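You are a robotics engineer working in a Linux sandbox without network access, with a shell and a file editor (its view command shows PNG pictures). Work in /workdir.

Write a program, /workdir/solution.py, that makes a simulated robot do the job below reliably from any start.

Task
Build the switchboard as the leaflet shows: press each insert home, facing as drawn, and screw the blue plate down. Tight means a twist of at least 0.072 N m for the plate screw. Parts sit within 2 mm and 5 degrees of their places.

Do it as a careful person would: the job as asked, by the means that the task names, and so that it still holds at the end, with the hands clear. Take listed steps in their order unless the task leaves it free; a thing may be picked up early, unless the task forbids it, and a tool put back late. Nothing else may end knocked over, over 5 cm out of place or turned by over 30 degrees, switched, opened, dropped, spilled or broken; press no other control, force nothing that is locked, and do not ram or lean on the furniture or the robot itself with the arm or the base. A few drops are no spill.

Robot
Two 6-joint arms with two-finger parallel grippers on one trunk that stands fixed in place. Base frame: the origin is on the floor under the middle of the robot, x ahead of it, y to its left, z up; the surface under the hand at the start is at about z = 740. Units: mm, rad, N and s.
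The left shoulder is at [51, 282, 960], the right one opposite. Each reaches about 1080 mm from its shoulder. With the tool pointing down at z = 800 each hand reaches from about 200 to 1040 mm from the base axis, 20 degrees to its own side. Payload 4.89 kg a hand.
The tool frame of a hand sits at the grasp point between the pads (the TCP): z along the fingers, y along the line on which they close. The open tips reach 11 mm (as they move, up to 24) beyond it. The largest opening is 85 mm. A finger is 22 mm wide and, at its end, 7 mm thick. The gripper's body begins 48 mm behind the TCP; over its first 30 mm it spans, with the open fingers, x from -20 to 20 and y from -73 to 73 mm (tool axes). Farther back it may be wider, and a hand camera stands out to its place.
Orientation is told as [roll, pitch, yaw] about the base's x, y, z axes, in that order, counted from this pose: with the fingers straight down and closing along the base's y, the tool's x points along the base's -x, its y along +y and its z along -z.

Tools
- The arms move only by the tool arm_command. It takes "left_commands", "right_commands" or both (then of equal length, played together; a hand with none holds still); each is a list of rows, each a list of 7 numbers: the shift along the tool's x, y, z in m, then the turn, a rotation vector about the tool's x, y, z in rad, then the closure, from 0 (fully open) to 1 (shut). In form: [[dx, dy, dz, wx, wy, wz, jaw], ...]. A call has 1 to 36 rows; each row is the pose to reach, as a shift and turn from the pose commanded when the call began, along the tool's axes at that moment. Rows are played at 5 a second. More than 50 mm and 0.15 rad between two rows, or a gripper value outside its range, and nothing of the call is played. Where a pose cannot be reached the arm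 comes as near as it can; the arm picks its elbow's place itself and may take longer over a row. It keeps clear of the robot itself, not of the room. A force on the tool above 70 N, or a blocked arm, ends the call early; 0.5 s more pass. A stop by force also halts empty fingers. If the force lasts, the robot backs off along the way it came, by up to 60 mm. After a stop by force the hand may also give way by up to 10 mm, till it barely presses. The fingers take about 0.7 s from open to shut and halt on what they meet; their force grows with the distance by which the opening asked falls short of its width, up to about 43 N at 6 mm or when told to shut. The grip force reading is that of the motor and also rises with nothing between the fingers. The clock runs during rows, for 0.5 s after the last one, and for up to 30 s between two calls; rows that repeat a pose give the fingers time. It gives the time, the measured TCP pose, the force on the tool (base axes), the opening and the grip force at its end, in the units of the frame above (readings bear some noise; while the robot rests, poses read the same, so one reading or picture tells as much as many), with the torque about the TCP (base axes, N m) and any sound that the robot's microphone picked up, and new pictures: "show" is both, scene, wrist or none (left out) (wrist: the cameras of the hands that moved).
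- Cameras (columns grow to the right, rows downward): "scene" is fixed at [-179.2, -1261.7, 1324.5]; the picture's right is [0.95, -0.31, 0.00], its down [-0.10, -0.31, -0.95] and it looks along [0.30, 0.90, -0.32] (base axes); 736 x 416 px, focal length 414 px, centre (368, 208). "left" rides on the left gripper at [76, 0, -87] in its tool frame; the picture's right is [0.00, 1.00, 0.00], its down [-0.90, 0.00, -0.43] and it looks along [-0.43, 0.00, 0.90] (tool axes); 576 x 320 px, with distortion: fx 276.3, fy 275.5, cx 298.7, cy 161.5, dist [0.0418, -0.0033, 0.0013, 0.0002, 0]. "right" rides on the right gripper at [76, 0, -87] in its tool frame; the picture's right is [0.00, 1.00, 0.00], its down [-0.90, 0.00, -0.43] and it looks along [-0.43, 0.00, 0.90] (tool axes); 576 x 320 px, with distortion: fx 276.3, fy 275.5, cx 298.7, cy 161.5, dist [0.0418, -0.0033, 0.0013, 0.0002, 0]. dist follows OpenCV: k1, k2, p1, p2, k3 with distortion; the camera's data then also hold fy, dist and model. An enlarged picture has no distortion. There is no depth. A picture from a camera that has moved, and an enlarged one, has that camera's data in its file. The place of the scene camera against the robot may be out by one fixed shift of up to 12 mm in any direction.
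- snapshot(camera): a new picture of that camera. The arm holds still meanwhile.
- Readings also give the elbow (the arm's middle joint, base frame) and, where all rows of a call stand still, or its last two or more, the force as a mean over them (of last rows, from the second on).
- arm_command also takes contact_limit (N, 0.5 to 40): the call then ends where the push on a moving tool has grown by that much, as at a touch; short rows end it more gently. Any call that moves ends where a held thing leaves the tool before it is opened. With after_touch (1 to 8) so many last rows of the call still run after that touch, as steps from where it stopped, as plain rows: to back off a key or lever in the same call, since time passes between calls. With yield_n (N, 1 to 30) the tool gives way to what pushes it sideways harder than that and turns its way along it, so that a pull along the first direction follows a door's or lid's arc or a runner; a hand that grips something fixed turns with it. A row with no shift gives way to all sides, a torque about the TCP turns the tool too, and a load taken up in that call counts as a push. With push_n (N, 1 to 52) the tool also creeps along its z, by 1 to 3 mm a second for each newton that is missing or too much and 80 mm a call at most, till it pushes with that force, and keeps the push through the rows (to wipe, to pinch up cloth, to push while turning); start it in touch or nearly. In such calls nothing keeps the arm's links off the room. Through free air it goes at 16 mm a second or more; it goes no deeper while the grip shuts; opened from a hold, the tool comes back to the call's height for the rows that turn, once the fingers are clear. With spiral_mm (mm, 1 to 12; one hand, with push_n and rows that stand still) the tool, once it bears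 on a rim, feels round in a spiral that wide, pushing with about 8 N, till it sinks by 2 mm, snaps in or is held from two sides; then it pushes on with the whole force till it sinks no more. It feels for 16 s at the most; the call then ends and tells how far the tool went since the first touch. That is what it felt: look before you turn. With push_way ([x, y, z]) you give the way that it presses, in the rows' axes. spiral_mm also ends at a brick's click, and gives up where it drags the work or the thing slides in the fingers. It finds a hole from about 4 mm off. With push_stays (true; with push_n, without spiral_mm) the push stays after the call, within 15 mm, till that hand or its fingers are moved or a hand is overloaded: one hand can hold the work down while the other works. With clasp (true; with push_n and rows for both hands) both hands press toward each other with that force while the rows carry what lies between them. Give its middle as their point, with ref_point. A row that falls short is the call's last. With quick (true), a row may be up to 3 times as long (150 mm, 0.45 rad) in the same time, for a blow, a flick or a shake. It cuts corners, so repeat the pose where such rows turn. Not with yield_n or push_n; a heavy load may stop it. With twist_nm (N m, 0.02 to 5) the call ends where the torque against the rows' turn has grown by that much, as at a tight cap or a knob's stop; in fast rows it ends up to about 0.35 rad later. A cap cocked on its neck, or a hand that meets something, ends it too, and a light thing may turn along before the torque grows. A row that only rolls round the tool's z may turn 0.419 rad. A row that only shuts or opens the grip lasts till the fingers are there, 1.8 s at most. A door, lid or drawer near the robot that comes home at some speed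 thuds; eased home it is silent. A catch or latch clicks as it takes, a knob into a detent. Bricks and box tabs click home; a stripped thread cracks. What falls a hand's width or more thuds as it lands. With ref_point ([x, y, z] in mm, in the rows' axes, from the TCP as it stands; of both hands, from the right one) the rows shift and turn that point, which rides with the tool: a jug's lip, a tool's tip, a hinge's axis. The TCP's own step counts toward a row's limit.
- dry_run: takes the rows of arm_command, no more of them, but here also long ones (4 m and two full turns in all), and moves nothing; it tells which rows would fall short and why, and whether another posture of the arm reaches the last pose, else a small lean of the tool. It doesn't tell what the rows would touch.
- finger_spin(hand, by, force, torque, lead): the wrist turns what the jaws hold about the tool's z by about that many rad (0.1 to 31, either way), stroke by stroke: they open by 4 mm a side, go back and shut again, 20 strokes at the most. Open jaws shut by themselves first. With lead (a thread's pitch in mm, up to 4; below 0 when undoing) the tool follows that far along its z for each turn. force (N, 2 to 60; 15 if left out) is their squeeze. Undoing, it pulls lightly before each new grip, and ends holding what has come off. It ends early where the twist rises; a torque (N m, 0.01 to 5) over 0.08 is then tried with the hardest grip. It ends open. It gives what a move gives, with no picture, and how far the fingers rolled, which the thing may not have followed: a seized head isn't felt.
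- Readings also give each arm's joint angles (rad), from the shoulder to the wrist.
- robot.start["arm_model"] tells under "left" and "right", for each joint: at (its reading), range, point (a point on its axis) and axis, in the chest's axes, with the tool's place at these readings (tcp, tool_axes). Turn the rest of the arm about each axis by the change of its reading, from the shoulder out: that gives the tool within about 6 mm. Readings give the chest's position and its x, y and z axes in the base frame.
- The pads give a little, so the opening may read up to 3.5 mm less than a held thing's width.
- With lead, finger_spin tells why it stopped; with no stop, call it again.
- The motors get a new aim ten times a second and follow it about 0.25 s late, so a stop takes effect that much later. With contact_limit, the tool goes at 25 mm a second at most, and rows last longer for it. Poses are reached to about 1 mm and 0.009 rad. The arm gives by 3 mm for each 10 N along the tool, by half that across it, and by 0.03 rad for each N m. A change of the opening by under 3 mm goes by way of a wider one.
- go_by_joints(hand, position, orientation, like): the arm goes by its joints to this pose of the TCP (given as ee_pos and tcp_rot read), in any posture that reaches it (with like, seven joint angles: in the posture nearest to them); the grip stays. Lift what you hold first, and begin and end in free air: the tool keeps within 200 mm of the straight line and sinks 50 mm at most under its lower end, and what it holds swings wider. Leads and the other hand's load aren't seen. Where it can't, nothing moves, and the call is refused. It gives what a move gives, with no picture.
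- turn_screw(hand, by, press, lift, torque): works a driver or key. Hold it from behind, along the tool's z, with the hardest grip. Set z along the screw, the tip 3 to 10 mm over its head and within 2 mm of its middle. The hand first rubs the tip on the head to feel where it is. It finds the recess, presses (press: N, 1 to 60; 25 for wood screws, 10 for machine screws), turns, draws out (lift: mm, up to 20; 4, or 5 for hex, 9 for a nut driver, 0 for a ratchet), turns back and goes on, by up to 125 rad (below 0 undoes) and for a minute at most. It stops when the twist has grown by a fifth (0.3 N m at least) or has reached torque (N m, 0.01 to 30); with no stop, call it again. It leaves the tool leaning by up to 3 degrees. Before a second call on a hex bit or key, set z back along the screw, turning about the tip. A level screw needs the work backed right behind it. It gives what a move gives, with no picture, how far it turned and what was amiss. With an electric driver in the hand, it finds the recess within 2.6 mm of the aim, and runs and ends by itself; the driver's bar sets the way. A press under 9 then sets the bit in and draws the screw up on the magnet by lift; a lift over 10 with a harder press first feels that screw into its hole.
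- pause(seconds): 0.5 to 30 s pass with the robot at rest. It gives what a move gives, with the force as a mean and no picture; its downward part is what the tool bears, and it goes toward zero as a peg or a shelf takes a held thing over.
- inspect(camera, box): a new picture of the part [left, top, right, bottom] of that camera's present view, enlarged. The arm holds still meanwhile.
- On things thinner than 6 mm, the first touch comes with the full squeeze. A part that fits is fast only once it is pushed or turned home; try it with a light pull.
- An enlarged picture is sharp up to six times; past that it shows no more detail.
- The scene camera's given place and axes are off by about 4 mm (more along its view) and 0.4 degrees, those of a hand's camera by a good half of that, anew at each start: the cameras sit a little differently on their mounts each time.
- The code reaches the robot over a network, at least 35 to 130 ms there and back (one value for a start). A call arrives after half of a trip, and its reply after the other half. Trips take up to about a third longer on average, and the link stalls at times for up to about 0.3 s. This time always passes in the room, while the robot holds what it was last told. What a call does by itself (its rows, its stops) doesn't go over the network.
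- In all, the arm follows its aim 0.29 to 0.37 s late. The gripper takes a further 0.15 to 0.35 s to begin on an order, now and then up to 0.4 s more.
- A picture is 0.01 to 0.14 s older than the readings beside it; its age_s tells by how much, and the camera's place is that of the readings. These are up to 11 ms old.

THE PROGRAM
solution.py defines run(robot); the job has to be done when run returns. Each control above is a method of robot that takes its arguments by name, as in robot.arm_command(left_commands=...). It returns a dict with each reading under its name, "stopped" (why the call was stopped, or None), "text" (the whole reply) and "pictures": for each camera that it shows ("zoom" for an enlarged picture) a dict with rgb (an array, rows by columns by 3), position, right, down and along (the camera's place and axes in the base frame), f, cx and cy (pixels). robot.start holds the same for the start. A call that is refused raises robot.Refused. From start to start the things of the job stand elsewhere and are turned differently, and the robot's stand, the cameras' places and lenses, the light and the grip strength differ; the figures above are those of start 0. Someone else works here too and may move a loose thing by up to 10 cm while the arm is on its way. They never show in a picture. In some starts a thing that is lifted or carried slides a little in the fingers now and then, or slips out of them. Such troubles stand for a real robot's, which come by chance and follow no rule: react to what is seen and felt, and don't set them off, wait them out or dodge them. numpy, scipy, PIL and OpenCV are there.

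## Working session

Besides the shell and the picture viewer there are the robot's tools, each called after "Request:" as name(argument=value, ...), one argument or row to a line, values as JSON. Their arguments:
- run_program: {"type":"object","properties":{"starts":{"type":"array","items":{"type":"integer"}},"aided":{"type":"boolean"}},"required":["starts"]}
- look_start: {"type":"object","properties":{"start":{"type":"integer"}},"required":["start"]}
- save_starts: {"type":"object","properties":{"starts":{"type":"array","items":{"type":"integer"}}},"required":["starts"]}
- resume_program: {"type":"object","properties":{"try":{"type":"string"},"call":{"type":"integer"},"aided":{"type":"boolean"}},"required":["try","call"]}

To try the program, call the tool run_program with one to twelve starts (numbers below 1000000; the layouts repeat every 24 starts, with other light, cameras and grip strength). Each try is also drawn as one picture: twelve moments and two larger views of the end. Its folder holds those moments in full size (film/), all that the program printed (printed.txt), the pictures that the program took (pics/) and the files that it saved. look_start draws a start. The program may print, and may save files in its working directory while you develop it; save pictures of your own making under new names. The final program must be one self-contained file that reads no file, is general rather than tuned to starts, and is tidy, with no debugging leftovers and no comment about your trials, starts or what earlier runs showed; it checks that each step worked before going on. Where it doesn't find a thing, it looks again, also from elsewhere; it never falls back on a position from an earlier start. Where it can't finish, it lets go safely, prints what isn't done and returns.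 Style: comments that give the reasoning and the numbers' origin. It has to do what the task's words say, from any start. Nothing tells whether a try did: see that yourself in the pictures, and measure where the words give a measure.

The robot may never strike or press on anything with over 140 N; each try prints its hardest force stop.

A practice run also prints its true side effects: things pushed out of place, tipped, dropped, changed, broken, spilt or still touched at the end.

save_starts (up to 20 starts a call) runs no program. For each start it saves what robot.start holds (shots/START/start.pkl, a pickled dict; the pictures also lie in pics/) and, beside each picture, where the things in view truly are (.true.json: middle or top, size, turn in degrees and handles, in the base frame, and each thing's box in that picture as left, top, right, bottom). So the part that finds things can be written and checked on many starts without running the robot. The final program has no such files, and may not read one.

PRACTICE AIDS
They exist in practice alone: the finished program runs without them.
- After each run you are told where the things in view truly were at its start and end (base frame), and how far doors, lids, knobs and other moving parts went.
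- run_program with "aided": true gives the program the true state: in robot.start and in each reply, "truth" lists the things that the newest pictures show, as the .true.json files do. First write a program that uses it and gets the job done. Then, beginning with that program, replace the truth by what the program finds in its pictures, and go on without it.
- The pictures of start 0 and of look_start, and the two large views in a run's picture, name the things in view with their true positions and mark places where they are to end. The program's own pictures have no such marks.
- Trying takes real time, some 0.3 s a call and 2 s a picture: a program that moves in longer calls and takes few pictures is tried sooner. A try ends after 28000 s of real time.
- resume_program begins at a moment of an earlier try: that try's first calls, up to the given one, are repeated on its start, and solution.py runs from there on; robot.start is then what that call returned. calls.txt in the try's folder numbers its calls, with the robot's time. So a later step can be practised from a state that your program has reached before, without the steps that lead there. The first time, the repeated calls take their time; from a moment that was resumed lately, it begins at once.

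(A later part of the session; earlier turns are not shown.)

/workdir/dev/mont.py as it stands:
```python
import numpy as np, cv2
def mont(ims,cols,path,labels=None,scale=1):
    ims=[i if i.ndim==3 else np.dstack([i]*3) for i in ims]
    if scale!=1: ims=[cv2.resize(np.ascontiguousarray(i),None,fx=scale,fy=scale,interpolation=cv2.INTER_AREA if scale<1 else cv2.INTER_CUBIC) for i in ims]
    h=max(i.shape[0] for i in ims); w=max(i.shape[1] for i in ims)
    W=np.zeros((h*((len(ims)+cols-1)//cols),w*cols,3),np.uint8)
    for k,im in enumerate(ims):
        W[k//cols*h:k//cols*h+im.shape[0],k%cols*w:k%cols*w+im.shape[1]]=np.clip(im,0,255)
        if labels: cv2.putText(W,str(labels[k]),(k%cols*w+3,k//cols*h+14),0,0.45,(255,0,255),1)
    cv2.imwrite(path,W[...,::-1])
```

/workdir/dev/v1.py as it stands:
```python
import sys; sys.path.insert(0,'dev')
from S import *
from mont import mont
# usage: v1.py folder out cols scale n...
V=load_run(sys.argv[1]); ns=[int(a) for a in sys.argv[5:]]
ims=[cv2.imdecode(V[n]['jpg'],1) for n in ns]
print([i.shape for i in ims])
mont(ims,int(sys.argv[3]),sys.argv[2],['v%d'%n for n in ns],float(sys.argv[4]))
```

View /workdir/runs/032_start43/film.png

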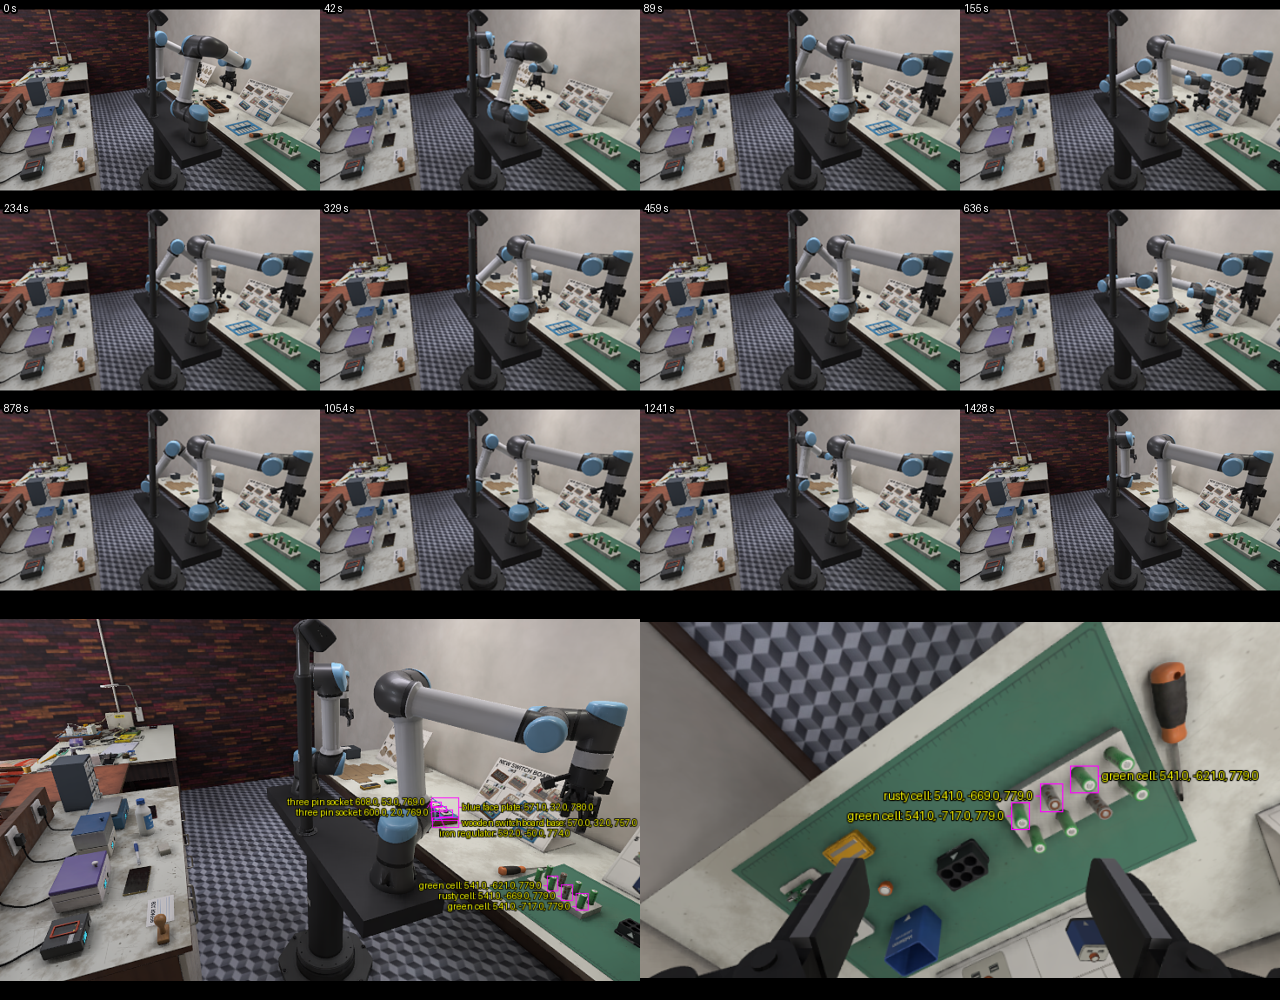

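```bash
cd /workdir; python3 dev/v1.py runs/032_start43 /tmp/a.png 2 1.0 8 9 10 11; cat dev/t27.py | head -40; sed -n 200,260p src/35_search.py; cat src/37_bench.py
```

```text
[(320, 576, 3), (320, 576, 3), (320, 576, 3), (320, 576, 3)]
import sys; sys.path.insert(0,'dev')
from S import *
from mont import mont
ims=[]
for folder in sys.argv[1:]:
    V=load_run(folder)
    W=[view_of(d) for d in V[:40]]
    ov=[v for v in W if v.width>=560 and abs(v.f-276)<400 and v.camera[2,3]>1080 and v.scene and v.scene[0][0] is BASE and len(v.scene)==1][:8]
    base=ov[0].scene[0][1]
    t=time.time(); ev=[Evidence(v,v.scene) for v in ov]
    low,high=base[:2,3]-(300,480),base[:2,3]+(400,620)
    G=scan(ev,DRIVER,shift(z=TABLE)@resting(DRIVER)[0],low,high,6); t1=time.time()-t
    print(folder,[v.n for v in ov],'%.1fs'%t1)
    R=[]
    for p,l in G:
        p2,g=recognise(ov,DRIVER,p,ov[0].scene,4); R.append((g+l,p2))
        print('   l%.2f g%.2f'%(l,g),middle(DRIVER,p2)-base[:3,3],'%.1f'%math.degrees(math.atan2(-p2[1,2],-p2[0,2])),gap(p,p2))
    p=max(R,key=lambda r:r[0])[1]
    v=min(ov,key=lambda v:norm(v.pixels(middle(DRIVER,p))-v.centre))
    im=draw(v,DRIVER,p,s=2); c=(v.pixels(middle(DRIVER,p))*2).astype(int)
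    im=np.pad(im,((300,300),(300,300),(0,0)))[c[1]+300-220:c[1]+300+220,c[0]+300-160:c[0]+300+160]; ims.append(im)
mont(ims,5,'v/a.png',[f[5:] for f in sys.argv[1:]],1.0)
def resting(shape):
    """The ways that a shape can rest on a level face, over the origin; first the usual one."""
    if is_flat(shape):
        return [np.eye(4)]
    if shape is DRIVER:                         # on its handle, the tip toward x and a little down
        return [shift(z=12.0) @ turn(y=0.06 - math.pi / 2) @ shift(z=-shape.size[2] / 2)]
    if shape is SCREW:                          # it lies on the rims of its head and of its tip
        return [np.eye(4), shift(z=3.7) @ turn(y=math.pi / 2 - 0.15) @ shift(z=-shape.size[2] / 2)]
    size = np.minimum(shape.size, [99, 99, CAP])
    turns = [np.eye(4), turn(y=math.pi / 2), turn(x=math.pi / 2), turn(y=math.pi)]
    return [shift(z=abs(way[2, :3]) @ size / 2) @ way @ shift(z=-size[2] / 2) for way in turns]


def twins(shape, pose):
    """The pose, and those in which the shape fills the same room but shows other marks."""
    if is_round(shape):
        return [pose]
    count = (4 if shape.size[0] == shape.size[1] else 2) // shape.facings
    poses = [pose @ turn(z=2 * math.pi * k / count) for k in range(count)]
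    if pose[2, 2] < 0.7:
        poses += [pose @ shift(z=min(shape.size[2], CAP)) @ turn(y=math.pi) for pose in poses]
    return poses


def tilt_of(pose):
    return math.acos(np.clip(pose[2, 2], -1, 1))


def is_level(shape, pose):
    """Whether a pose is one of those in which a thing rests on the bench itself."""
    return any(abs(way[2, 3] + TABLE - pose[2, 3]) < 5 and abs(way[2, 2] - pose[2, 2]) < 1e-6
               for way in resting(shape))


def leeway(shape, pose, loose=False):
    """How far a thing may be off its pose.  One view tells the distance of a small thing only
    to 2 mm, so its height and tilt are kept unless it is to be fitted loose."""
    spin = 0.0 if shape is SCREW and tilt_of(pose) < 0.1 else 1.0
    if loose:
        return 30, 30, 6, 0.2, 0.2, spin
    return 30, 30, 0.7 if is_flat(shape) else 0.05, 0, 0, spin


def recognise(views, shape, pose, others, reach):
    """Fits a shape near a pose, in all the ways that it may face.  Gives pose and grade."""
    views = [view for view in views if view.inside(view.pixels(middle(shape, pose)))]
    loose = len(views) > 1 and (shape is DRIVER or not is_level(shape, pose))
    freedom = leeway(shape, pose, loose)
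    swing = freedom[5] * min(0.2, 2 * reach / shape.size.max())
    judge = mildly if shape is SCREW else strictly
    return max((fit(views, shape, sweep(views, shape, twin, reach, swing, others), freedom,
                    (4, 2.5, 1.2, 0.6)[not loose:], others, judge=judge)
                for twin in twins(shape, pose)), key=lambda result: result[1])


# ---------------------------------------------------------------------------- the bench's map

def disc(radius):
    return cv2.getStructuringElement(cv2.MORPH_ELLIPSE, (2 * round(radius) + 1,) * 2)


class Bench:
    """A map of the bench: where it is bare, and how high what else stands there may be."""

    CELL, LOW, HIGH = 2.0, np.array([100.0, -1000.0]), np.array([1500.0, 1000.0])
    SMALL, TALL = 28.0, 275.0                   # heights taken for small things, and for a leaflet

    def __init__(self):
        self.grid = grid_of(self.LOW, self.HIGH, self.CELL, TABLE)
        self.bare = np.zeros(self.grid.shape[:2], np.uint8)
        self.open = self.bare == 0              # where there is mostly bare bench near by
        self.clutter = np.full(self.bare.shape, TABLE, np.float32)

    def cells(self, points):
        return np.rint((points[..., :2] - self.LOW) / self.CELL).astype(np.int32)

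    def under(self, layer, points):
        cells = self.cells(points).clip(0, np.array(layer.shape[::-1]) - 1)
        return layer[cells[..., 1], cells[..., 0]]

    def grown(self, layer, by):
        """The layer spread by that many mm; below 0 it shrinks."""
        return (cv2.dilate if by > 0 else cv2.erode)(layer, disc(abs(by) / self.CELL))

    def heights(self, scene):
        """The height of the known things in each cell."""
        pieces = [carry(pose, list(itertools.product(*box.T)))
                  for shape, pose in scene for box in shape.boxes()]
        layer = np.full(self.bare.shape, TABLE, np.float32)
        for piece in sorted(pieces, key=lambda piece: piece[:, 2].max()):
            cv2.fillConvexPoly(layer, cv2.convexHull(self.cells(piece)), piece[:, 2].max())
        return layer

    def learn(self, evidence, scene):
        """Takes as bare what most views show so; the known things are kept apart."""
        plain, seen = np.zeros((2, *self.bare.shape))
        for item in evidence:
            odd, free = item.read(cv2.dilate(item.odd, disc(1)), self.grid)
            plain += free & (odd < 0.4)
            seen += free
        known = self.grown((self.heights(scene) > TABLE).astype(np.uint8), 12)
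        taken, mixed = (plain <= seen / 2) * (1 - known), (plain < seen) * (1 - known)
        # White paper looks like the bench, but its print shifts from view to view.  So what is
        # odd in any view is joined over gaps of 50 mm; if 110 mm across, it is a large thing.
        joined = self.grown(self.grown(taken | mixed, 25), -25) * (1 - known)
        large = self.grown(self.grown(joined, -55), 80) * joined
        self.bare = 1 - (taken | large)
        self.open = (cv2.blur(np.float32(taken), (20, 20)) < 0.3) & (self.grown(large, -40) == 0)
        # A mat or the floor is odd in all views.  Other large things at the back are taken for
        # leaflets, which have a blank rim 25 mm wide and lean back at 70 degrees.
        flat = self.grown(self.grown((plain == 0) * (seen > 0) * (1 - known), -40), 70)
        upright = self.grown(self.grown(joined * (1 - flat), -50), 75) * joined * (1 - flat)
        upright = self.grown(self.grown(upright, 60), -35)
        columns = np.nonzero(known)[1]
        upright[:, :round(columns.mean())] = 0
        upright[:, columns.max() + round(150 / self.CELL):] = 1         # there may be a wall
        upright *= np.cumsum(known[:, ::-1], 1)[:, ::-1] == 0           # none before a part
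        rise = 2.75 * self.CELL * np.cumsum(np.maximum.accumulate(upright, 1), 1)
        self.clutter = TABLE + np.clip(rise, self.SMALL * (1 - self.bare), self.TALL)

    def free_spots(self, scene, room):
        """Places with at least that much bare bench all round, 40 mm apart, and their room."""
        free = self.bare * (np.maximum(self.heights(scene), self.clutter) <= TABLE)
        space = cv2.distanceTransform(free, cv2.DIST_L2, 5)[::20, ::20] * self.CELL
        return self.grid[::20, ::20][space > room], space[space > room]
```

View /tmp/a.png

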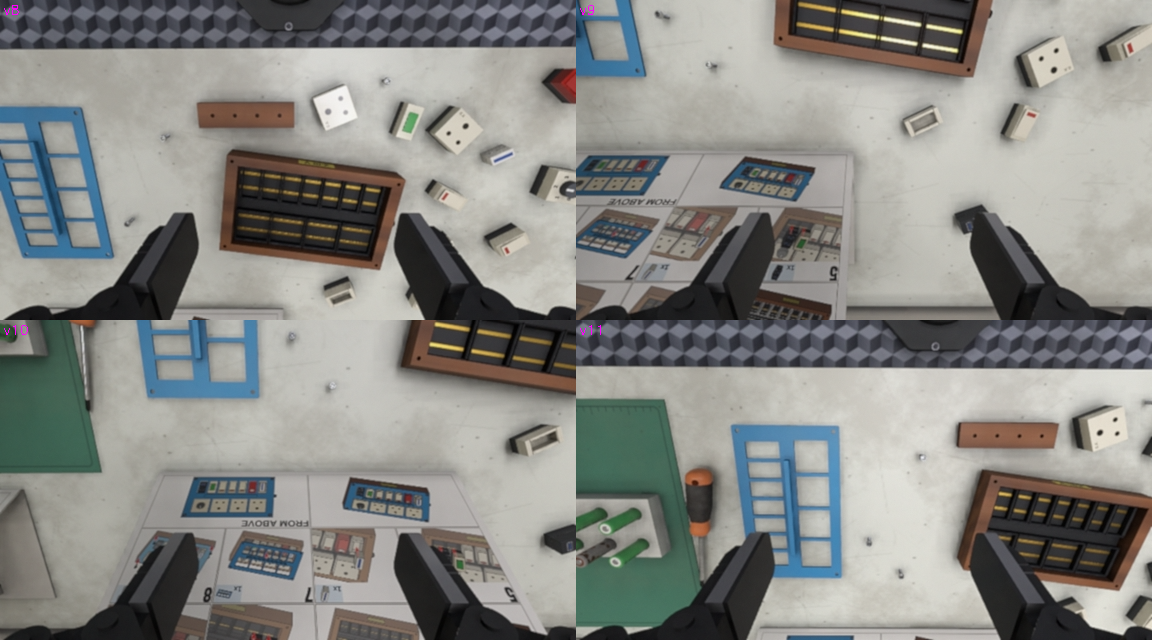

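```bash
cd /workdir; grep -nE -A22 "> use screwdriver" runs/032_start28/out.txt | cut -c1-220 | head -60
```

```text
511:  929 > use screwdriver  
512-  929  > seek screwdriver(581.3 -95.7 740.0 y-92.6 t0.0)
513-  942      fit [v140 v141 v142] board (579.4 -90.4 739.6 y-93.2 t0.0) d [-0.1 -0.   0.6] 0.1 g0.92
514-  942   < track_board [v140 v141 v142] -> True (579.4 -90.4 739.6 y-93.2 t0.0)
515-  942      rec [v140 v141 v142] screwdriver (446.1 114.4 748.8 y85.1 t90.1) d [-10.1  -2.5  -3.4] 7.0 g0.01
516-  942      rec [v140 v141 v142] screwdriver (432.9 -221.7 737.8 y-89.9 t84.6) d [-5.6  6.5 -4.5] 6.1 g0.01
517-  942      rec [v140 v141 v142] screwdriver (452.0 86.0 758.5 y82.7 t93.5) d [ 8.7 -5.   4.5] 12.1 g0.02
518-  942      rec [v140 v141 v142] screwdriver (363.1 23.7 771.3 y92.6 t82.7) d [9.8 4.  3.2] 11.5 g0.15
519-  942      rec [v140 v141 v142] screwdriver (446.8 -210.7 755.4 y-84.6 t92.7) d [ 7.  -1.   6.1] 10.7 g0.02
520-  942      rec [v140 v141 v142] screwdriver (420.6 7.3 694.1 y-8.6 t81.5) d [4.1 1.7 0.1] 0.4 g0.06
521-  942      rec [v140 v141 v142] screwdriver (381.5 -134.1 792.3 y-73.7 t105.6) d [10.6  5.9  5.2] 8.0 g0.22
522-  942   < guesses [v140 v141 v142] screwdriver [581.3 -95.7 740. ] -> [] 
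523-  973      fit [v143 v144 v145] board (579.3 -90.5 739.7 y-93.2 t0.0) d [-0.  -0.   0.1] 0.0 g0.92
524-  973   < track_board [v143 v144 v145] -> True (579.3 -90.5 739.7 y-93.2 t0.0)
525-  973      rec [v143 v144 v145] screwdriver (444.2 114.0 748.6 y86.1 t89.2) d [-10.   -3.1  -1.9] 6.6 g0.01
526-  973      rec [v143 v144 v145] screwdriver (434.0 -222.7 750.1 y-89.8 t89.5) d [-5.5  6.  -1. ] 7.7 g0.01
527-  973      rec [v143 v144 v145] screwdriver (422.9 87.9 729.0 y93.8 t83.3) d [ 1.8 -1.5  0.8] 6.0 g0.06
528-  973      rec [v143 v144 v145] screwdriver (381.1 -177.3 683.7 y-110.4 t68.1) d [-1.5  2.6  1.6] 8.6 g0.01
529-  973      rec [v143 v144 v145] screwdriver (372.1 146.6 757.8 y56.5 t91.7) d [-4.6  7.1 -0.6] 16.2 g0.04
530-  973      rec [v143 v144 v145] screwdriver (462.1 -0.5 761.7 y-7.5 t89.0) d [ 1.4  4.3 -1.2] 4.1 g0.11
531-  973      rec [v143 v144 v145] screwdriver (404.7 8.5 818.7 y78.4 t96.3) d [ 7.8 -2.3  3.9] 14.5 g0.07
532-  973   < guesses [v143 v144 v145] screwdriver [581.3 -95.7 740. ] -> [] 
533- 1005      fit [v146 v147 v148] board (582.7 -90.3 739.8 y-93.3 t0.0) d [0.4 0.2 0.1] 0.1 g0.90
```

```bash
cd /workdir; awk '/> use screwdriver/{f=1} f' runs/032_start33/out.txt | grep -vE "fit \[|rec \[|< servo|check_driver|track_board" | cut -c1-190 | awk '/ K /{k++; if (k%4) next} {print}' | head -120
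```

```text
  964 > use screwdriver  
  964  < plan screwdriver [Plan(1.55 right None w26  seat(0.0 0.0 0.0 y-0.0 t0.0)) Plan(1.56 left None w26  seat(0.0 0.0 0.0 y-0.0 t0.0))] 0.00 -> Plan(5.27 left screwdriver(812.3 -404.4 744
  964  > pick Plan(5.27 left screwdriver(812.3 -404.4 744.4 y-5.9 t86.2) w26 [686.6 -390.5 766.7 y174 l0.78] seat(0.0 0.0 0.0 y-0.0 t0.0))
  982   < grip 0 -> None tq0.01 [687.6 -387.2 767.3 y165 l0.79] F[ 0.6 -0.2  1.4] w27.0  
  984   < comes_up left -> True 
  986  > tighten left -4
  986   > find_tip left [-114.  -66.]
 1002    lower_tip 1.0
 1054   K h5.8 off [1.9 1.2] F [ 1.5 -2.7  6.6] sw101 held [ 72.7  -0.  107.2] sl0.704 754.9 2.4 739.6 y-99.7 v145 tip[ 0.5 -0.3]   
 1101   K h4.8 off [1.9 0.8] F [-0.1 -1.4  5.6] sw101 held [ 73.6   0.4 107.5] sl0.709 754.9 2.6 739.6 y-99.5 v149 tip[0.9 0. ]   
 1128   > find_tip left [-114.  -66.]
 1141    lower_tip 0.7
 1158   sight_tip failed v156 tip[ 3.1 -0.3]
 1158   > find_tip left [-114.  -66.]
 1172    lower_tip 0.8
 1183   K h3.3 off [2.1 0.7] F [ 0.5 -4.5  4.3] sw101 held [ 77.6   1.7 105.7] sl0.749 754.3 2.6 739.5 y-99.9 v160 tip[-1.   0.1]   
 1215   sight_tip failed v163 tip[4.  0.2]
 1215   > find_tip left [-114.  -66.]
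 1228    lower_tip 0.8
 1252   K h2.7 off [ 0.5 -0. ] F [ 0.3 -2.9  5.2] sw101 held [ 78.4   1.3 105.4] sl0.759 753.9 2.9 739.6 y-100.0 v168 tip[-1.6  0.2]   
 1304   K h2.1 off [2.9 1.5] F [-0.1  0.   7. ] sw101 held [ 73.1   2.7 110.6] sl0.686 753.3 2.8 739.6 y-100.2 v172 tip[-0.8 -0.5]   
 1353   K h1.3 off [2.1 1. ] F [ 0.  -1.2  5.9] sw101 held [ 71.9   2.2 112.2] sl0.667 753.5 2.6 739.6 y-100.0 v176 tip[-0.5  0.3]   
 1353   > find_tip left [-114.  -66.]
 1366    lower_tip 1.9
 1388  > recover
 1388   > set_down left (810.8 -414.9 744.4 y-12.1 t86.2)
 1412    < push 3 10 -> None tq0.00 [684.2 -385.7 769.8 y168 l0.85] F[-1.1 -0.4  0.4] w27.2  
 1415    < push 3 10 -> None tq0.04 [684.3 -385.5 769.8 y168 l0.85] F[-0.2  0.1  2.6] w27.2  
 1418    < grip 34.00 -> None tq-0.04 [684.2 -385.5 769.8 y167 l0.85] F[0.7 0.4 0.8] w33.5  
 1421 < use -> Plan(5.27 left screwdriver(811.3 -413.1 744.4 y-12.1 t86.2) w26 [686.6 -390.5 766.7 y174 l0.78] seat(0.0 0.0 0.0 y-0.0 t0.0)) 
 1421 > use screwdriver  
 1421  < plan screwdriver [Plan(1.55 left None w26  seat(0.0 0.0 0.0 y-0.0 t0.0)) Plan(1.56 right None w26  seat(0.0 0.0 0.0 y-0.0 t0.0))] 0.00 -> Plan(5.26 left screwdriver(811.3 -413.1 744
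 1421  > pick Plan(5.26 left screwdriver(811.3 -413.1 744.4 y-12.1 t86.2) w26 [687.5 -386.6 766.7 y168 l0.78] seat(0.0 0.0 0.0 y-0.0 t0.0))
 1433   < grip 0 -> None tq0.01 [690.2 -381.9 767.2 y158 l0.79] F[-1.4  0.6 -0.1] w26.8  
 1434   < comes_up left -> True 
The screwdriver: it left the fingers; trying again.
 1437  > recover
While getting clear: the left arm stopped short (stopped in row 2 (left hand): the held thing left the tool; the commanded pose is now the measured one)
 1440  > seek screwdriver(809.3 -427.5 886.8 y-20.1 t86.5)
 1464   < guesses [v186 v187 v188] screwdriver [ 712.7 -392.1  740. ] -> [] 
 1489   < guesses [v189 v190 v191] screwdriver [ 712.7 -392.1  740. ] -> [] 
 1514   < guesses [v192 v193 v194] screwdriver [ 492.7 -392.1  740. ] -> [] 
 1533   < guesses [v195 v196 v197] screwdriver [ 932.7 -392.1  740. ] -> [(832.3 -417.4 745.0 y-76.8 t86.3) (832.3 -417.4 744.9 y-76.9 t86.3)] 
 1562   < measure screwdriver(832.6 -417.2 744.6 y-77.3 t86.5) -> 0.72 
 1562  < plan screwdriver [Plan(1.55 left None w26  seat(0.0 0.0 0.0 y-0.0 t0.0)) Plan(1.56 right None w26  seat(0.0 0.0 0.0 y-0.0 t0.0))] 0.00 -> Plan(3.29 right screwdriver(832.6 -417.2 74
 1562  > pick Plan(3.29 right screwdriver(832.6 -417.2 744.6 y-77.3 t86.5) w26 [805.0 -293.6 766.1 y103 l0.79] seat(0.0 0.0 0.0 y-0.0 t0.0))
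 1578   < grip 0 -> None tq-0.01 [804.9 -292.6 766.6 y102 l0.79] F[-0.3 -1.3  0.8] w26.7  
 1580   < comes_up right -> True 
 1582  > tighten right -3
 1582   > find_tip right [114.  66.]
 1595    lower_tip 1.5
 1615   K h5.9 off [1.2 1.6] F [-0.2 -0.4  5.8] sw101 held [ 73.3   0.3 108.1] sl0.701 754.0 2.8 738.5 y-99.4 v209 tip[ 0.  -0.2]   
 1615   lower_tip 0.4
 1667   K h4.7 off [0.8 1.5] F [ 1.2 -1.2  5.3] sw101 held [ 75.1  -0.1 107.8] sl0.716 753.4 2.6 738.5 y-99.3 v213 tip[0.6 0.1]   
 1716   K h3.8 off [1.3 2.4] F [ 0.6 -2.5  5.4] sw101 held [ 75.7   0.1 108.3] sl0.717 752.1 2.8 738.5 y-99.4 v217 tip[ 0.2 -0.4]   
 1716   > find_tip right [114.  66.]
 1727    lower_tip 1.5
 1776   K h3.3 off [0.9 0.4] F [ 0.1 -0.4  5.8] sw101 held [ 76.3   0.  108.4] sl0.720 752.9 3.0 738.5 y-99.6 v224 tip[-0.2 -0.3]   
 1823   K h2.5 off [1.1 1.4] F [-0.3 -2.9  5.4] sw100 held [ 74.7   0.4 110.3] sl0.696 752.9 3.2 738.5 y-99.6 v228 tip[-0.7 -0.1]   
 1849   > find_tip right [114.  66.]
 1860    lower_tip 1.4
 1872   > find_tip right [114.  66.]
 1884    lower_tip 2.3
 1893   K h1.4 off [0.9 1.3] F [-0.6  0.2  5.8] sw101 held [ 74.4   1.  109.3] sl0.700 753.3 2.8 738.6 y-99.8 v238 tip[-0.2  0.1]   
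 1943   K h1.3 off [0.4 1. ] F [ 0.  -0.6  2.3] sw86 held [ 74.    0.8 110.1] sl0.691 753.3 2.8 738.6 y-99.8 v242 tip[0.4 0.2] : the torque grew by  
 1945  > recover
 1945   > set_down right (798.9 -380.3 744.4 y-0.6 t86.2)
 1963    < push 3 10 -> None tq0.01 [670.2 -379.9 770.0 y180 l0.79] F[0.1 0.  0.6] w26.7  
 1966    < push 3 10 -> None tq-0.01 [670.2 -379.9 769.9 y180 l0.79] F[-0.3 -0.1  0.4] w26.7  
 1969    < push 3 10 -> None tq-0.03 [670.1 -379.9 769.9 y180 l0.79] F[ 0.4 -0.2  0.4] w26.7  
 1972    < push 3 10 -> None tq0.01 [670.0 -379.9 769.9 y180 l0.79] F[ 0.  -0.5 -0.1] w26.7  
 1974    < push 3 10 -> None tq0.01 [669.9 -379.9 769.9 y180 l0.79] F[0.1 0.7 0.7] w26.7  
 1974   ! set_down nothing bears it
While getting clear: nothing bears it
 1974   > set_down right (804.5 -434.4 744.4 y-23.5 t86.2)
 1999    < push 3 10 -> None tq0.02 [686.7 -382.6 770.1 y157 l0.79] F[ 0.3 -0.7  3.3] w26.7  
 2002    < grip 34.00 -> None tq0.00 [686.7 -382.5 770.1 y157 l0.79] F[0.6 0.  0. ] w34.3  
 2006 < use -> Plan(3.29 right screwdriver(804.7 -433.8 744.4 y-23.5 t86.2) w26 [805.0 -293.6 766.1 y103 l0.79] seat(0.0 0.0 0.0 y-0.0 t0.0)) 
 2006 > use screwdriver  
 2006  < plan screwdriver [Plan(1.56 left None w26  seat(0.0 0.0 0.0 y-0.0 t0.0)) Plan(1.57 right None w26  seat(0.0 0.0 0.0 y-0.0 t0.0))] 0.00 -> Plan(3.49 right screwdriver(804.7 -433.8 74
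 2006  > pick Plan(3.49 right screwdriver(804.7 -433.8 744.4 y-23.5 t86.2) w26 [688.7 -383.4 766.7 y156 l0.78] seat(0.0 0.0 0.0 y-0.0 t0.0))
 2016   < grip 0 -> None tq-0.01 [690.0 -382.7 766.7 y156 l0.78] F[ 0.7 -0.9 -0.3] w27.0  
 2018   < comes_up right -> True 
 2021  > tighten right -2
 2021   > find_tip right [114. -66.]
 2035    lower_tip 1.2
 2081   K h5.7 off [0.1 0.5] F [ 1.  -1.5  6.4] sw101 held [ 74.4   0.2 105.8] sl0.716 753.2 2.7 738.7 y-99.7 v254 tip[1.3 0. ]   
 2133   K h5.1 off [-0.2  0.6] F [ 0.1 -2.1  6.7] sw101 held [ 76.7   0.7 104.8] sl0.739 752.5 3.1 738.7 y-99.7 v258 tip[ 1.3 -0.1]   
 2156   > find_tip right [114. -66.]
 2169    lower_tip 1.2
 2192   K h3.9 off [0.4 1.9] F [ 0.7 -1.6  5.2] sw101 held [ 77.3   0.6 106.3] sl0.734 751.9 3.5 738.6 y-100.1 v265 tip[-0.2 -0.1]   
 2217   > find_tip right [114. -66.]
 2230    lower_tip 0.9
 2253   K h2.9 off [0.8 1.4] F [ 0.9 -0.8  3.1] sw100 held [ 76.1   0.8 107.4] sl0.718 751.8 3.5 738.9 y-100.3 v272 tip[-2.5  0.1]   
 2302   K h2.3 off [0.2 0.2] F [-0.1  0.   3.4] sw101 held [ 76.6   1.7 107.5] sl0.721 752.0 3.0 738.9 y-100.2 v276 tip[-0.1  0.1]   
 2353   K h1.5 off [0.4 0.4] F [-0.1  0.   6. ] sw101 held [ 76.    0.9 108.2] sl0.711 752.2 2.7 738.9 y-100.2 v280 tip[0.5 0.6]   
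 2353   > find_tip right [114. -66.]
 2365    lower_tip 2.4
 2389  > recover
 2389   > set_down right (804.5 -434.4 744.4 y-23.5 t86.2)
 2402   ! set_down the right arm stopped short (stopped in row 12 (right hand): the force on the tool changed by as much as was asked; the commanded pose now lies on the row's line, as far a
While getting clear: the right arm stopped short (stopped in row 12 (right hand): the force on the tool changed by as much as was asked; the commanded pose now lies on the row's line, as far
 2402   > set_down right (808.2 -424.8 744.4 y-17.8 t86.2)
 2413   ! set_down the right arm stopped short (stopped in row 12 (right hand): the force on the tool changed by as much as was asked; the commanded pose now lies on the row's line, as far a
While getting clear: the right arm stopped short (stopped in row 12 (right hand): the force on the tool changed by as much as was asked; the commanded pose now lies on the row's line, as far
 2413   > set_down right (808.2 -424.8 744.4 y-17.8 t86.2)
 2423   ! set_down the right arm stopped short (stopped in row 12 (right hand): the force on the tool changed by as much as was asked; the commanded pose now lies on the row's line, as far a
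While getting clear: the right arm stopped short (stopped in row 12 (right hand): the force on the tool changed by as much as was asked; the commanded pose now lies on the row's line, as far
 2431   < push 3 36 -> None tq0.03 [684.3 -386.5 774.1 y162 l0.83] F[ 0.4 -0.7  1.2] w25.8  
 2433   < grip 34.00 -> None tq0.01 [684.2 -386.3 772.9 y162 l0.83] F[-0.4 -0.2  0.4] w34.4  
 2435 < use -> Plan(3.49 right screwdriver(806.7 -426.4 753.5 y-17.7 t86.1) w26 [688.7 -383.4 766.7 y156 l0.78] seat(0.0 0.0 0.0 y-0.0 t0.0)) 
 2435 > use screwdriver  
 2435  > seek screwdriver(806.7 -426.4 753.5 y-17.7 t86.1)
 2455   < guesses [v289 v290 v291] screwdriver [ 708.8 -395.2  740. ] -> [] 
 2480   < guesses [v292 v293 v294] screwdriver [ 708.8 -395.2  740. ] -> [] 
 2504   < guesses [v295 v296 v297] screwdriver [ 488.8 -395.2  740. ] -> [] 
 2530   < guesses [v298 v299 v300] screwdriver [ 928.8 -395.2  740. ] -> [] 
 2555   < guesses [v301 v302 v303] screwdriver [ 708.8 -175.2  740. ] -> [] 
 2582   < guesses [v304 v305] screwdriver [ 928.8 -615.2  740. ] -> [] 
 2602   < guesses [v306 v307 v308] screwdriver [ 488.8 -175.2  740. ] -> [] 
```

```bash
cd /workdir; sed -n '/^ 1388  > recover/,/^ 1440/p' runs/032_start33/out.txt | cut -c1-200; sed -n '/^ 1945  > recover/,/^ 2006 </p' runs/032_start33/out.txt | cut -c1-200;  sed -n '/^ 2389  > recover/,/^ 2402  /p' runs/032_start33/out.txt | cut -c1-200
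```

```text
 1388  > recover
 1388   > set_down left (810.8 -414.9 744.4 y-12.1 t86.2)
 1399    > check_driver left
 1399       fit [v182] screwdriver (810.0 -411.9 800.7 y-10.7 t86.5) d [-1.7  0.9  0.5] 1.3 g0.75
 1399       fit [v182] screwdriver (810.1 -411.9 800.7 y-10.7 t86.6) d [-1.5  0.9  0.2] 3.8 g0.75
 1399       fit [v182] screwdriver (809.5 -411.8 799.3 y-10.6 t85.6) d [-2.   0.9  0.6] 3.7 g0.63
 1399       fit [v182] screwdriver (814.3 -412.8 796.8 y-10.6 t84.5) d [-2.   0.8  0.3] 2.1 g0.47
 1399       fit [v182] screwdriver (815.0 -412.9 802.0 y-10.6 t87.4) d [-1.6  0.8  0.3] 3.0 g0.37
 1399       fit [v182] screwdriver (814.5 -412.8 796.5 y-10.6 t84.3) d [-1.7  0.7  0.5] 2.5 g0.45
 1399    < check_driver -> True 
 1409    < servo (683.9 -386.6 768.6 y167.5 t131.5) 2 0.05 -> None [ 0.3 -0.2  1.2]
 1412    < push 3 10 -> None tq0.00 [684.2 -385.7 769.8 y168 l0.85] F[-1.1 -0.4  0.4] w27.2  
 1415    < push 3 10 -> None tq0.04 [684.3 -385.5 769.8 y168 l0.85] F[-0.2  0.1  2.6] w27.2  
 1418    < grip 34.00 -> None tq-0.04 [684.2 -385.5 769.8 y167 l0.85] F[0.7 0.4 0.8] w33.5  
 1421 < use -> Plan(5.27 left screwdriver(811.3 -413.1 744.4 y-12.1 t86.2) w26 [686.6 -390.5 766.7 y174 l0.78] seat(0.0 0.0 0.0 y-0.0 t0.0)) 
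 1421 > use screwdriver  
 1421  < plan screwdriver [Plan(1.55 left None w26  seat(0.0 0.0 0.0 y-0.0 t0.0)) Plan(1.56 right None w26  seat(0.0 0.0 0.0 y-0.0 t0.0))] 0.00 -> Plan(5.26 left screwdriver(811.3 -413.1 744.4 y-12.1 
 1421  > pick Plan(5.26 left screwdriver(811.3 -413.1 744.4 y-12.1 t86.2) w26 [687.5 -386.6 766.7 y168 l0.78] seat(0.0 0.0 0.0 y-0.0 t0.0))
 1424     rec [v183] screwdriver (812.7 -414.2 744.4 y-13.0 t86.2) d [ 1.8  0.6 -0. ] 1.0 g0.75
 1431   < servo (690.5 -382.3 766.7 y158.4 t135.1) 0.60 0.02 -> None [-0.   0.4  0.2]
 1431     fit [v184] screwdriver (812.0 -414.4 744.4 y-13.0 t86.2) d [-0.7 -0.3  0. ] 0.0 g0.84
 1431   < servo (689.7 -382.6 766.7 y158.4 t135.1) 1.00 0.04 -> None [0.7 0.7 0.2]
 1433   < grip 0 -> None tq0.01 [690.2 -381.9 767.2 y158 l0.79] F[-1.4  0.6 -0.1] w26.8  
 1433     fit [v185] screwdriver (808.9 -426.3 745.0 y-20.1 t86.5) d [ 0.2 -0.3  0. ] 1.5 g0.89
 1434   < comes_up left -> True 
The screwdriver: it left the fingers; trying again.
 1437  > recover
While getting clear: the left arm stopped short (stopped in row 2 (left hand): the held thing left the tool; the commanded pose is now the measured one)
 1440  > seek screwdriver(809.3 -427.5 886.8 y-20.1 t86.5)
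 1945  > recover
 1945   > set_down right (798.9 -380.3 744.4 y-0.6 t86.2)
 1956    > check_driver right
 1956       fit [v243] screwdriver (796.5 -378.4 801.5 y-0.1 t87.3) d [-2.   0.  -0.3] 1.2 g0.80
 1956       fit [v243] screwdriver (796.5 -378.4 801.5 y-0.1 t87.4) d [-2.   0.  -0.5] 2.9 g0.87
 1956       fit [v243] screwdriver (796.4 -378.4 801.5 y-0.1 t87.2) d [-2.1  0.  -0.1] 5.0 g0.80
 1956       fit [v243] screwdriver (800.3 -378.4 797.6 y-0.1 t85.1) d [-2.9  0.   0.1] 1.2 g0.12
 1956       fit [v243] screwdriver (802.5 -378.3 806.1 y-0.0 t89.9) d [-1.1  0.  -0. ] 0.6 g0.03
 1956       fit [v243] screwdriver (800.5 -378.4 797.3 y-0.1 t84.9) d [-2.7  0.   0.2] 2.7 g0.11
 1956    < check_driver -> True 
 1961    < servo (670.3 -379.2 770.4 y179.5 t134.6) 2 0.05 -> None [ 0.2 -0.4  0.1]
 1963    < push 3 10 -> None tq0.01 [670.2 -379.9 770.0 y180 l0.79] F[0.1 0.  0.6] w26.7  
 1966    < push 3 10 -> None tq-0.01 [670.2 -379.9 769.9 y180 l0.79] F[-0.3 -0.1  0.4] w26.7  
 1969    < push 3 10 -> None tq-0.03 [670.1 -379.9 769.9 y180 l0.79] F[ 0.4 -0.2  0.4] w26.7  
 1972    < push 3 10 -> None tq0.01 [670.0 -379.9 769.9 y180 l0.79] F[ 0.  -0.5 -0.1] w26.7  
 1974    < push 3 10 -> None tq0.01 [669.9 -379.9 769.9 y180 l0.79] F[0.1 0.7 0.7] w26.7  
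 1974   ! set_down nothing bears it
While getting clear: nothing bears it
 1974   > set_down right (804.5 -434.4 744.4 y-23.5 t86.2)
 1992    > check_driver right
 1992       fit [v244] screwdriver (805.5 -435.3 798.8 y-23.6 t86.3) d [-0.1 -0.  -0.3] 0.2 g0.90
 1992       fit [v244] screwdriver (805.5 -435.3 798.8 y-23.6 t86.5) d [-0.1 -0.  -0.5] 3.7 g0.90
 1992       fit [v244] screwdriver (805.5 -435.2 798.8 y-23.6 t86.2) d [-0.1 -0.  -0.1] 4.1 g0.85
 1992       fit [v244] screwdriver (808.6 -436.6 795.3 y-23.6 t84.4) d [-1.2  0.5  0. ] 1.7 g0.02
 1992       fit [v244] screwdriver (805.6 -435.2 798.4 y-23.5 t86.4) d [-4.6  1.9 -0.4] 3.8 g0.81
 1992       fit [v244] screwdriver (809.5 -437.0 794.3 y-23.6 t83.7) d [-0.3  0.1  0.2] 1.6 g0.02
 1992    < check_driver -> True 
 1996    < servo (686.6 -383.3 770.8 y156.6 t134.8) 2 0.05 -> None [ 0.5  0.6 -0.2]
 1999    < push 3 10 -> None tq0.02 [686.7 -382.6 770.1 y157 l0.79] F[ 0.3 -0.7  3.3] w26.7  
 2002    < grip 34.00 -> None tq0.00 [686.7 -382.5 770.1 y157 l0.79] F[0.6 0.  0. ] w34.3  
 2006 < use -> Plan(3.29 right screwdriver(804.7 -433.8 744.4 y-23.5 t86.2) w26 [805.0 -293.6 766.1 y103 l0.79] seat(0.0 0.0 0.0 y-0.0 t0.0)) 
 2389  > recover
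 2389   > set_down right (804.5 -434.4 744.4 y-23.5 t86.2)
 2399    > check_driver right
 2399       fit [v286] screwdriver (803.3 -432.7 801.0 y-23.3 t87.2) d [-2.7  1.3  0.2] 0.8 g0.65
 2399       fit [v286] screwdriver (803.4 -432.7 801.0 y-23.3 t87.3) d [-2.7  1.3 -0. ] 3.1 g0.67
 2399       fit [v286] screwdriver (803.3 -432.7 801.0 y-23.3 t87.1) d [-2.8  1.3  0.4] 4.7 g0.65
 2399       fit [v286] screwdriver (807.0 -434.3 796.7 y-23.3 t85.0) d [-3.3  1.6  0.1] 1.4 g0.24
 2399       fit [v286] screwdriver (810.5 -436.4 805.9 y-23.5 t90.2) d [-0.  0.  0.] 0.2 g0.01
 2399       fit [v286] screwdriver (809.0 -435.3 794.0 y-23.3 t83.5) d [-1.1  0.6  0.1] 1.1 g0.11
 2399    < check_driver -> True 
 2402   ! set_down the right arm stopped short (stopped in row 12 (right hand): the force on the tool changed by as much as was asked; the commanded pose now lies on the row's line, as far along as th
```

```bash
cd /workdir; python3 dev/v1.py runs/032_start33 /tmp/a.png 3 0.8 183 184 185 186 187 188 243 286 289 290 291 292
```

```text
[(320, 576, 3), (320, 576, 3), (320, 576, 3), (320, 576, 3), (320, 576, 3), (320, 576, 3), (320, 576, 3), (320, 576, 3), (320, 576, 3), (320, 576, 3), (320, 576, 3), (320, 576, 3)]
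```

View /tmp/a.png

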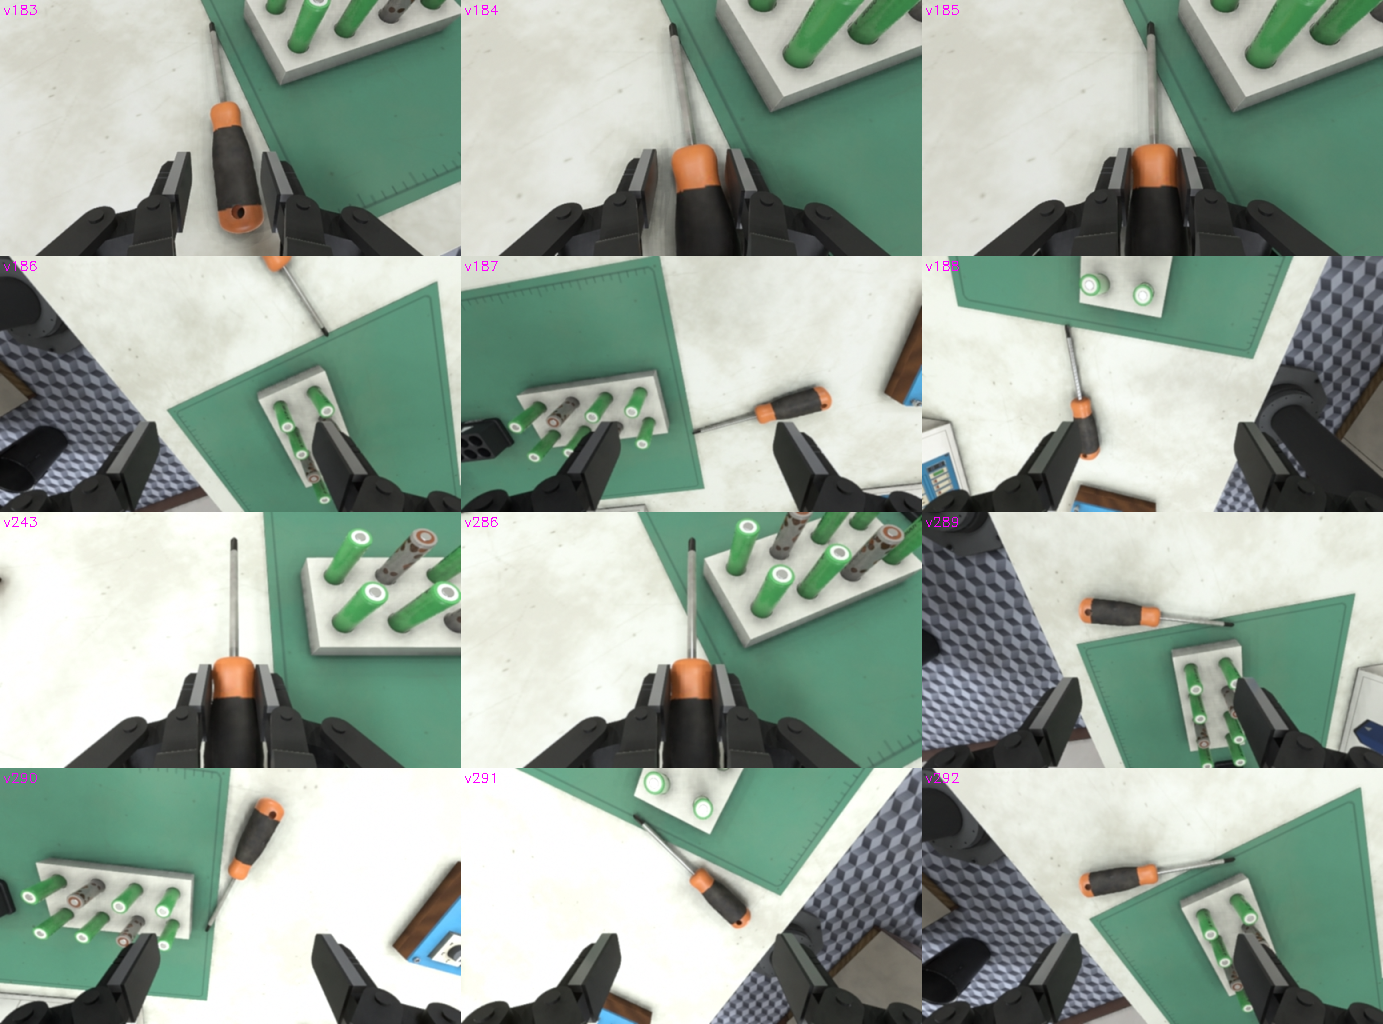

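```bash
cd /workdir; awk '/> use screwdriver/{f=1} f' runs/032_start28/out.txt | grep -vE "g0\.[0-2]|track_board|board \(" | cut -c1-220 | head -50; grep -n "screwdriver" runs/032_start28/out.txt | head -5 | cut -c1-200
```

```text
  929 > use screwdriver  
  929  > seek screwdriver(581.3 -95.7 740.0 y-92.6 t0.0)
  942   < guesses [v140 v141 v142] screwdriver [581.3 -95.7 740. ] -> [] 
  973   < guesses [v143 v144 v145] screwdriver [581.3 -95.7 740. ] -> [] 
 1005   < guesses [v146 v147 v148] screwdriver [ 581.3 -315.7  740. ] -> [] 
 1034   < guesses [v149 v150 v151] screwdriver [361.3 -95.7 740. ] -> [] 
 1062   < guesses [v152 v153 v154] screwdriver [801.3 -95.7 740. ] -> [] 
 1088   < guesses [v155 v156 v157] screwdriver [581.3 124.3 740. ] -> [] 
 1118   < guesses [v158 v159 v160] screwdriver [ 361.3 -315.7  740. ] -> [] 
 1154   < guesses [v161 v162 v163] screwdriver [ 801.3 -315.7  740. ] -> [] 
 1174   < guesses [v164 v165 v166] screwdriver [361.3 124.3 740. ] -> [] 
 1203   < guesses [v167 v168 v169] screwdriver [801.3 124.3 740. ] -> [] 
 1227   < guesses [v170 v171 v172] screwdriver [ 581.3 -535.7  740. ] -> [] 
 1253   < guesses [v173 v174 v175] screwdriver [581.3 344.3 740. ] -> [] 
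 1280      rec [v176 v177 v178] screwdriver (636.4 -453.9 744.0 y6.4 t86.3) d [-5.3  2.7  0.1] 4.1 g0.89
 1280   < guesses [v176 v177 v178] screwdriver [ 361.3 -535.7  740. ] -> [(636.4 -453.9 744.0 y6.4 t86.3)] 
 1308      rec [v179 v180 v181 v182] screwdriver (636.6 -454.9 744.5 y6.8 t86.2) d [ 0.2 -0.9  0.6] 5.4 g0.72
 1308   < measure screwdriver(636.6 -454.9 744.5 y6.8 t86.2) -> 0.72 
 1308  < plan screwdriver [Plan(1.57 right None w26  seat(0.0 0.0 0.0 y-0.0 t0.0)) Plan(1.58 left None w26  seat(0.0 0.0 0.0 y-0.0 t0.0))] 0.00 -> Plan(6.00 right screwdriver(636.6 -454.9 744.5 y6.8 t86.2) w26 [511.0 -46
 1308  > pick Plan(6.00 right screwdriver(636.6 -454.9 744.5 y6.8 t86.2) w26 [511.0 -469.6 766.6 y-173 l0.78] seat(0.0 0.0 0.0 y-0.0 t0.0))
 1321  ! pick the right arm stopped short ()
The screwdriver: the right arm stopped short (); trying again.
 1321  > recover
 1322  < plan screwdriver [Plan(1.57 right None w26  seat(0.0 0.0 0.0 y-0.0 t0.0)) Plan(1.58 left None w26  seat(0.0 0.0 0.0 y-0.0 t0.0))] 0.00 -> Plan(6.00 right screwdriver(636.6 -454.9 744.5 y6.7 t86.2) w26 [511.0 -46
 1322  > pick Plan(6.00 right screwdriver(636.6 -454.9 744.5 y6.7 t86.2) w26 [511.0 -469.6 766.6 y-173 l0.78] seat(0.0 0.0 0.0 y-0.0 t0.0))
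 1324  ! pick the right arm stopped short ()
The screwdriver: the right arm stopped short (); trying again.
 1324  > recover
 1326  < plan screwdriver [Plan(1.57 right None w26  seat(0.0 0.0 0.0 y-0.0 t0.0)) Plan(1.58 left None w26  seat(0.0 0.0 0.0 y-0.0 t0.0))] 0.30 -> Plan(6.23 right screwdriver(636.6 -454.9 744.5 y6.7 t86.2) w26 [511.0 -46
 1326  > pick Plan(6.23 right screwdriver(636.6 -454.9 744.5 y6.7 t86.2) w26 [511.0 -469.6 766.6 y-173 l0.78] seat(0.0 0.0 0.0 y-0.0 t0.0))
 1328  ! pick the right arm stopped short ()
The screwdriver: the right arm stopped short (); trying again.
 1328  > recover
 1329  < plan screwdriver [Plan(1.57 right None w26  seat(0.0 0.0 0.0 y-0.0 t0.0)) Plan(1.58 left None w26  seat(0.0 0.0 0.0 y-0.0 t0.0))] 0.60 -> Plan(6.29 right screwdriver(636.6 -454.9 744.5 y6.7 t86.2) w26 [511.0 -46
 1329  > pick Plan(6.29 right screwdriver(636.6 -454.9 744.5 y6.7 t86.2) w26 [511.0 -469.6 766.6 y-173 l0.78] seat(0.0 0.0 0.0 y-0.0 t0.0))
 1331  ! pick the right arm stopped short ()
The screwdriver: the right arm stopped short (); trying again.
 1331  > recover
 1332  < plan screwdriver [Plan(1.57 right None w26  seat(0.0 0.0 0.0 y-0.0 t0.0)) Plan(1.58 left None w26  seat(0.0 0.0 0.0 y-0.0 t0.0))] 0.90 -> Plan(6.32 right screwdriver(636.6 -454.9 744.5 y6.7 t86.2) w26 [511.0 -46
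 1332  > pick Plan(6.32 right screwdriver(636.6 -454.9 744.5 y6.7 t86.2) w26 [511.0 -469.6 766.6 y-173 l0.78] seat(0.0 0.0 0.0 y-0.0 t0.0))
 1334  ! pick the right arm stopped short ()
The screwdriver: the right arm stopped short (); trying again.
 1334  > recover
 1335  < plan screwdriver [Plan(1.57 right None w26  seat(0.0 0.0 0.0 y-0.0 t0.0)) Plan(1.58 left None w26  seat(0.0 0.0 0.0 y-0.0 t0.0))] 1.20 -> Plan(6.54 right screwdriver(636.6 -454.9 744.5 y6.7 t86.2) w26 [511.0 -46
 1335  > pick Plan(6.54 right screwdriver(636.6 -454.9 744.5 y6.7 t86.2) w26 [511.0 -469.6 766.6 y-173 l0.78] seat(0.0 0.0 0.0 y-0.0 t0.0))
 1337  ! pick the right arm stopped short ()
The screwdriver: the right arm stopped short (); trying again.
 1337  > recover
 1339  < plan screwdriver [Plan(1.57 right None w26  seat(0.0 0.0 0.0 y-0.0 t0.0)) Plan(1.58 left None w26  seat(0.0 0.0 0.0 y-0.0 t0.0))] 1.50 -> Plan(6.67 right screwdriver(636.6 -454.9 744.5 y6.7 t86.2) w26 [511.0 -46
 1339  > pick Plan(6.67 right screwdriver(636.6 -454.9 744.5 y6.7 t86.2) w26 [511.0 -469.6 766.6 y-173 l0.78] seat(0.0 0.0 0.0 y-0.0 t0.0))
13:  100    rec [v6 v7 v8 v9 v15 v16] screwdriver (638.6 -455.5 743.4 y6.3 t86.5) d [-0.8 -3.4 -2.3] 4.7 g0.77
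511:  929 > use screwdriver  
512:  929  > seek screwdriver(581.3 -95.7 740.0 y-92.6 t0.0)
515:  942      rec [v140 v141 v142] screwdriver (446.1 114.4 748.8 y85.1 t90.1) d [-10.1  -2.5  -3.4] 7.0 g0.01
516:  942      rec [v140 v141 v142] screwdriver (432.9 -221.7 737.8 y-89.9 t84.6) d [-5.6  6.5 -4.5] 6.1 g0.01
```

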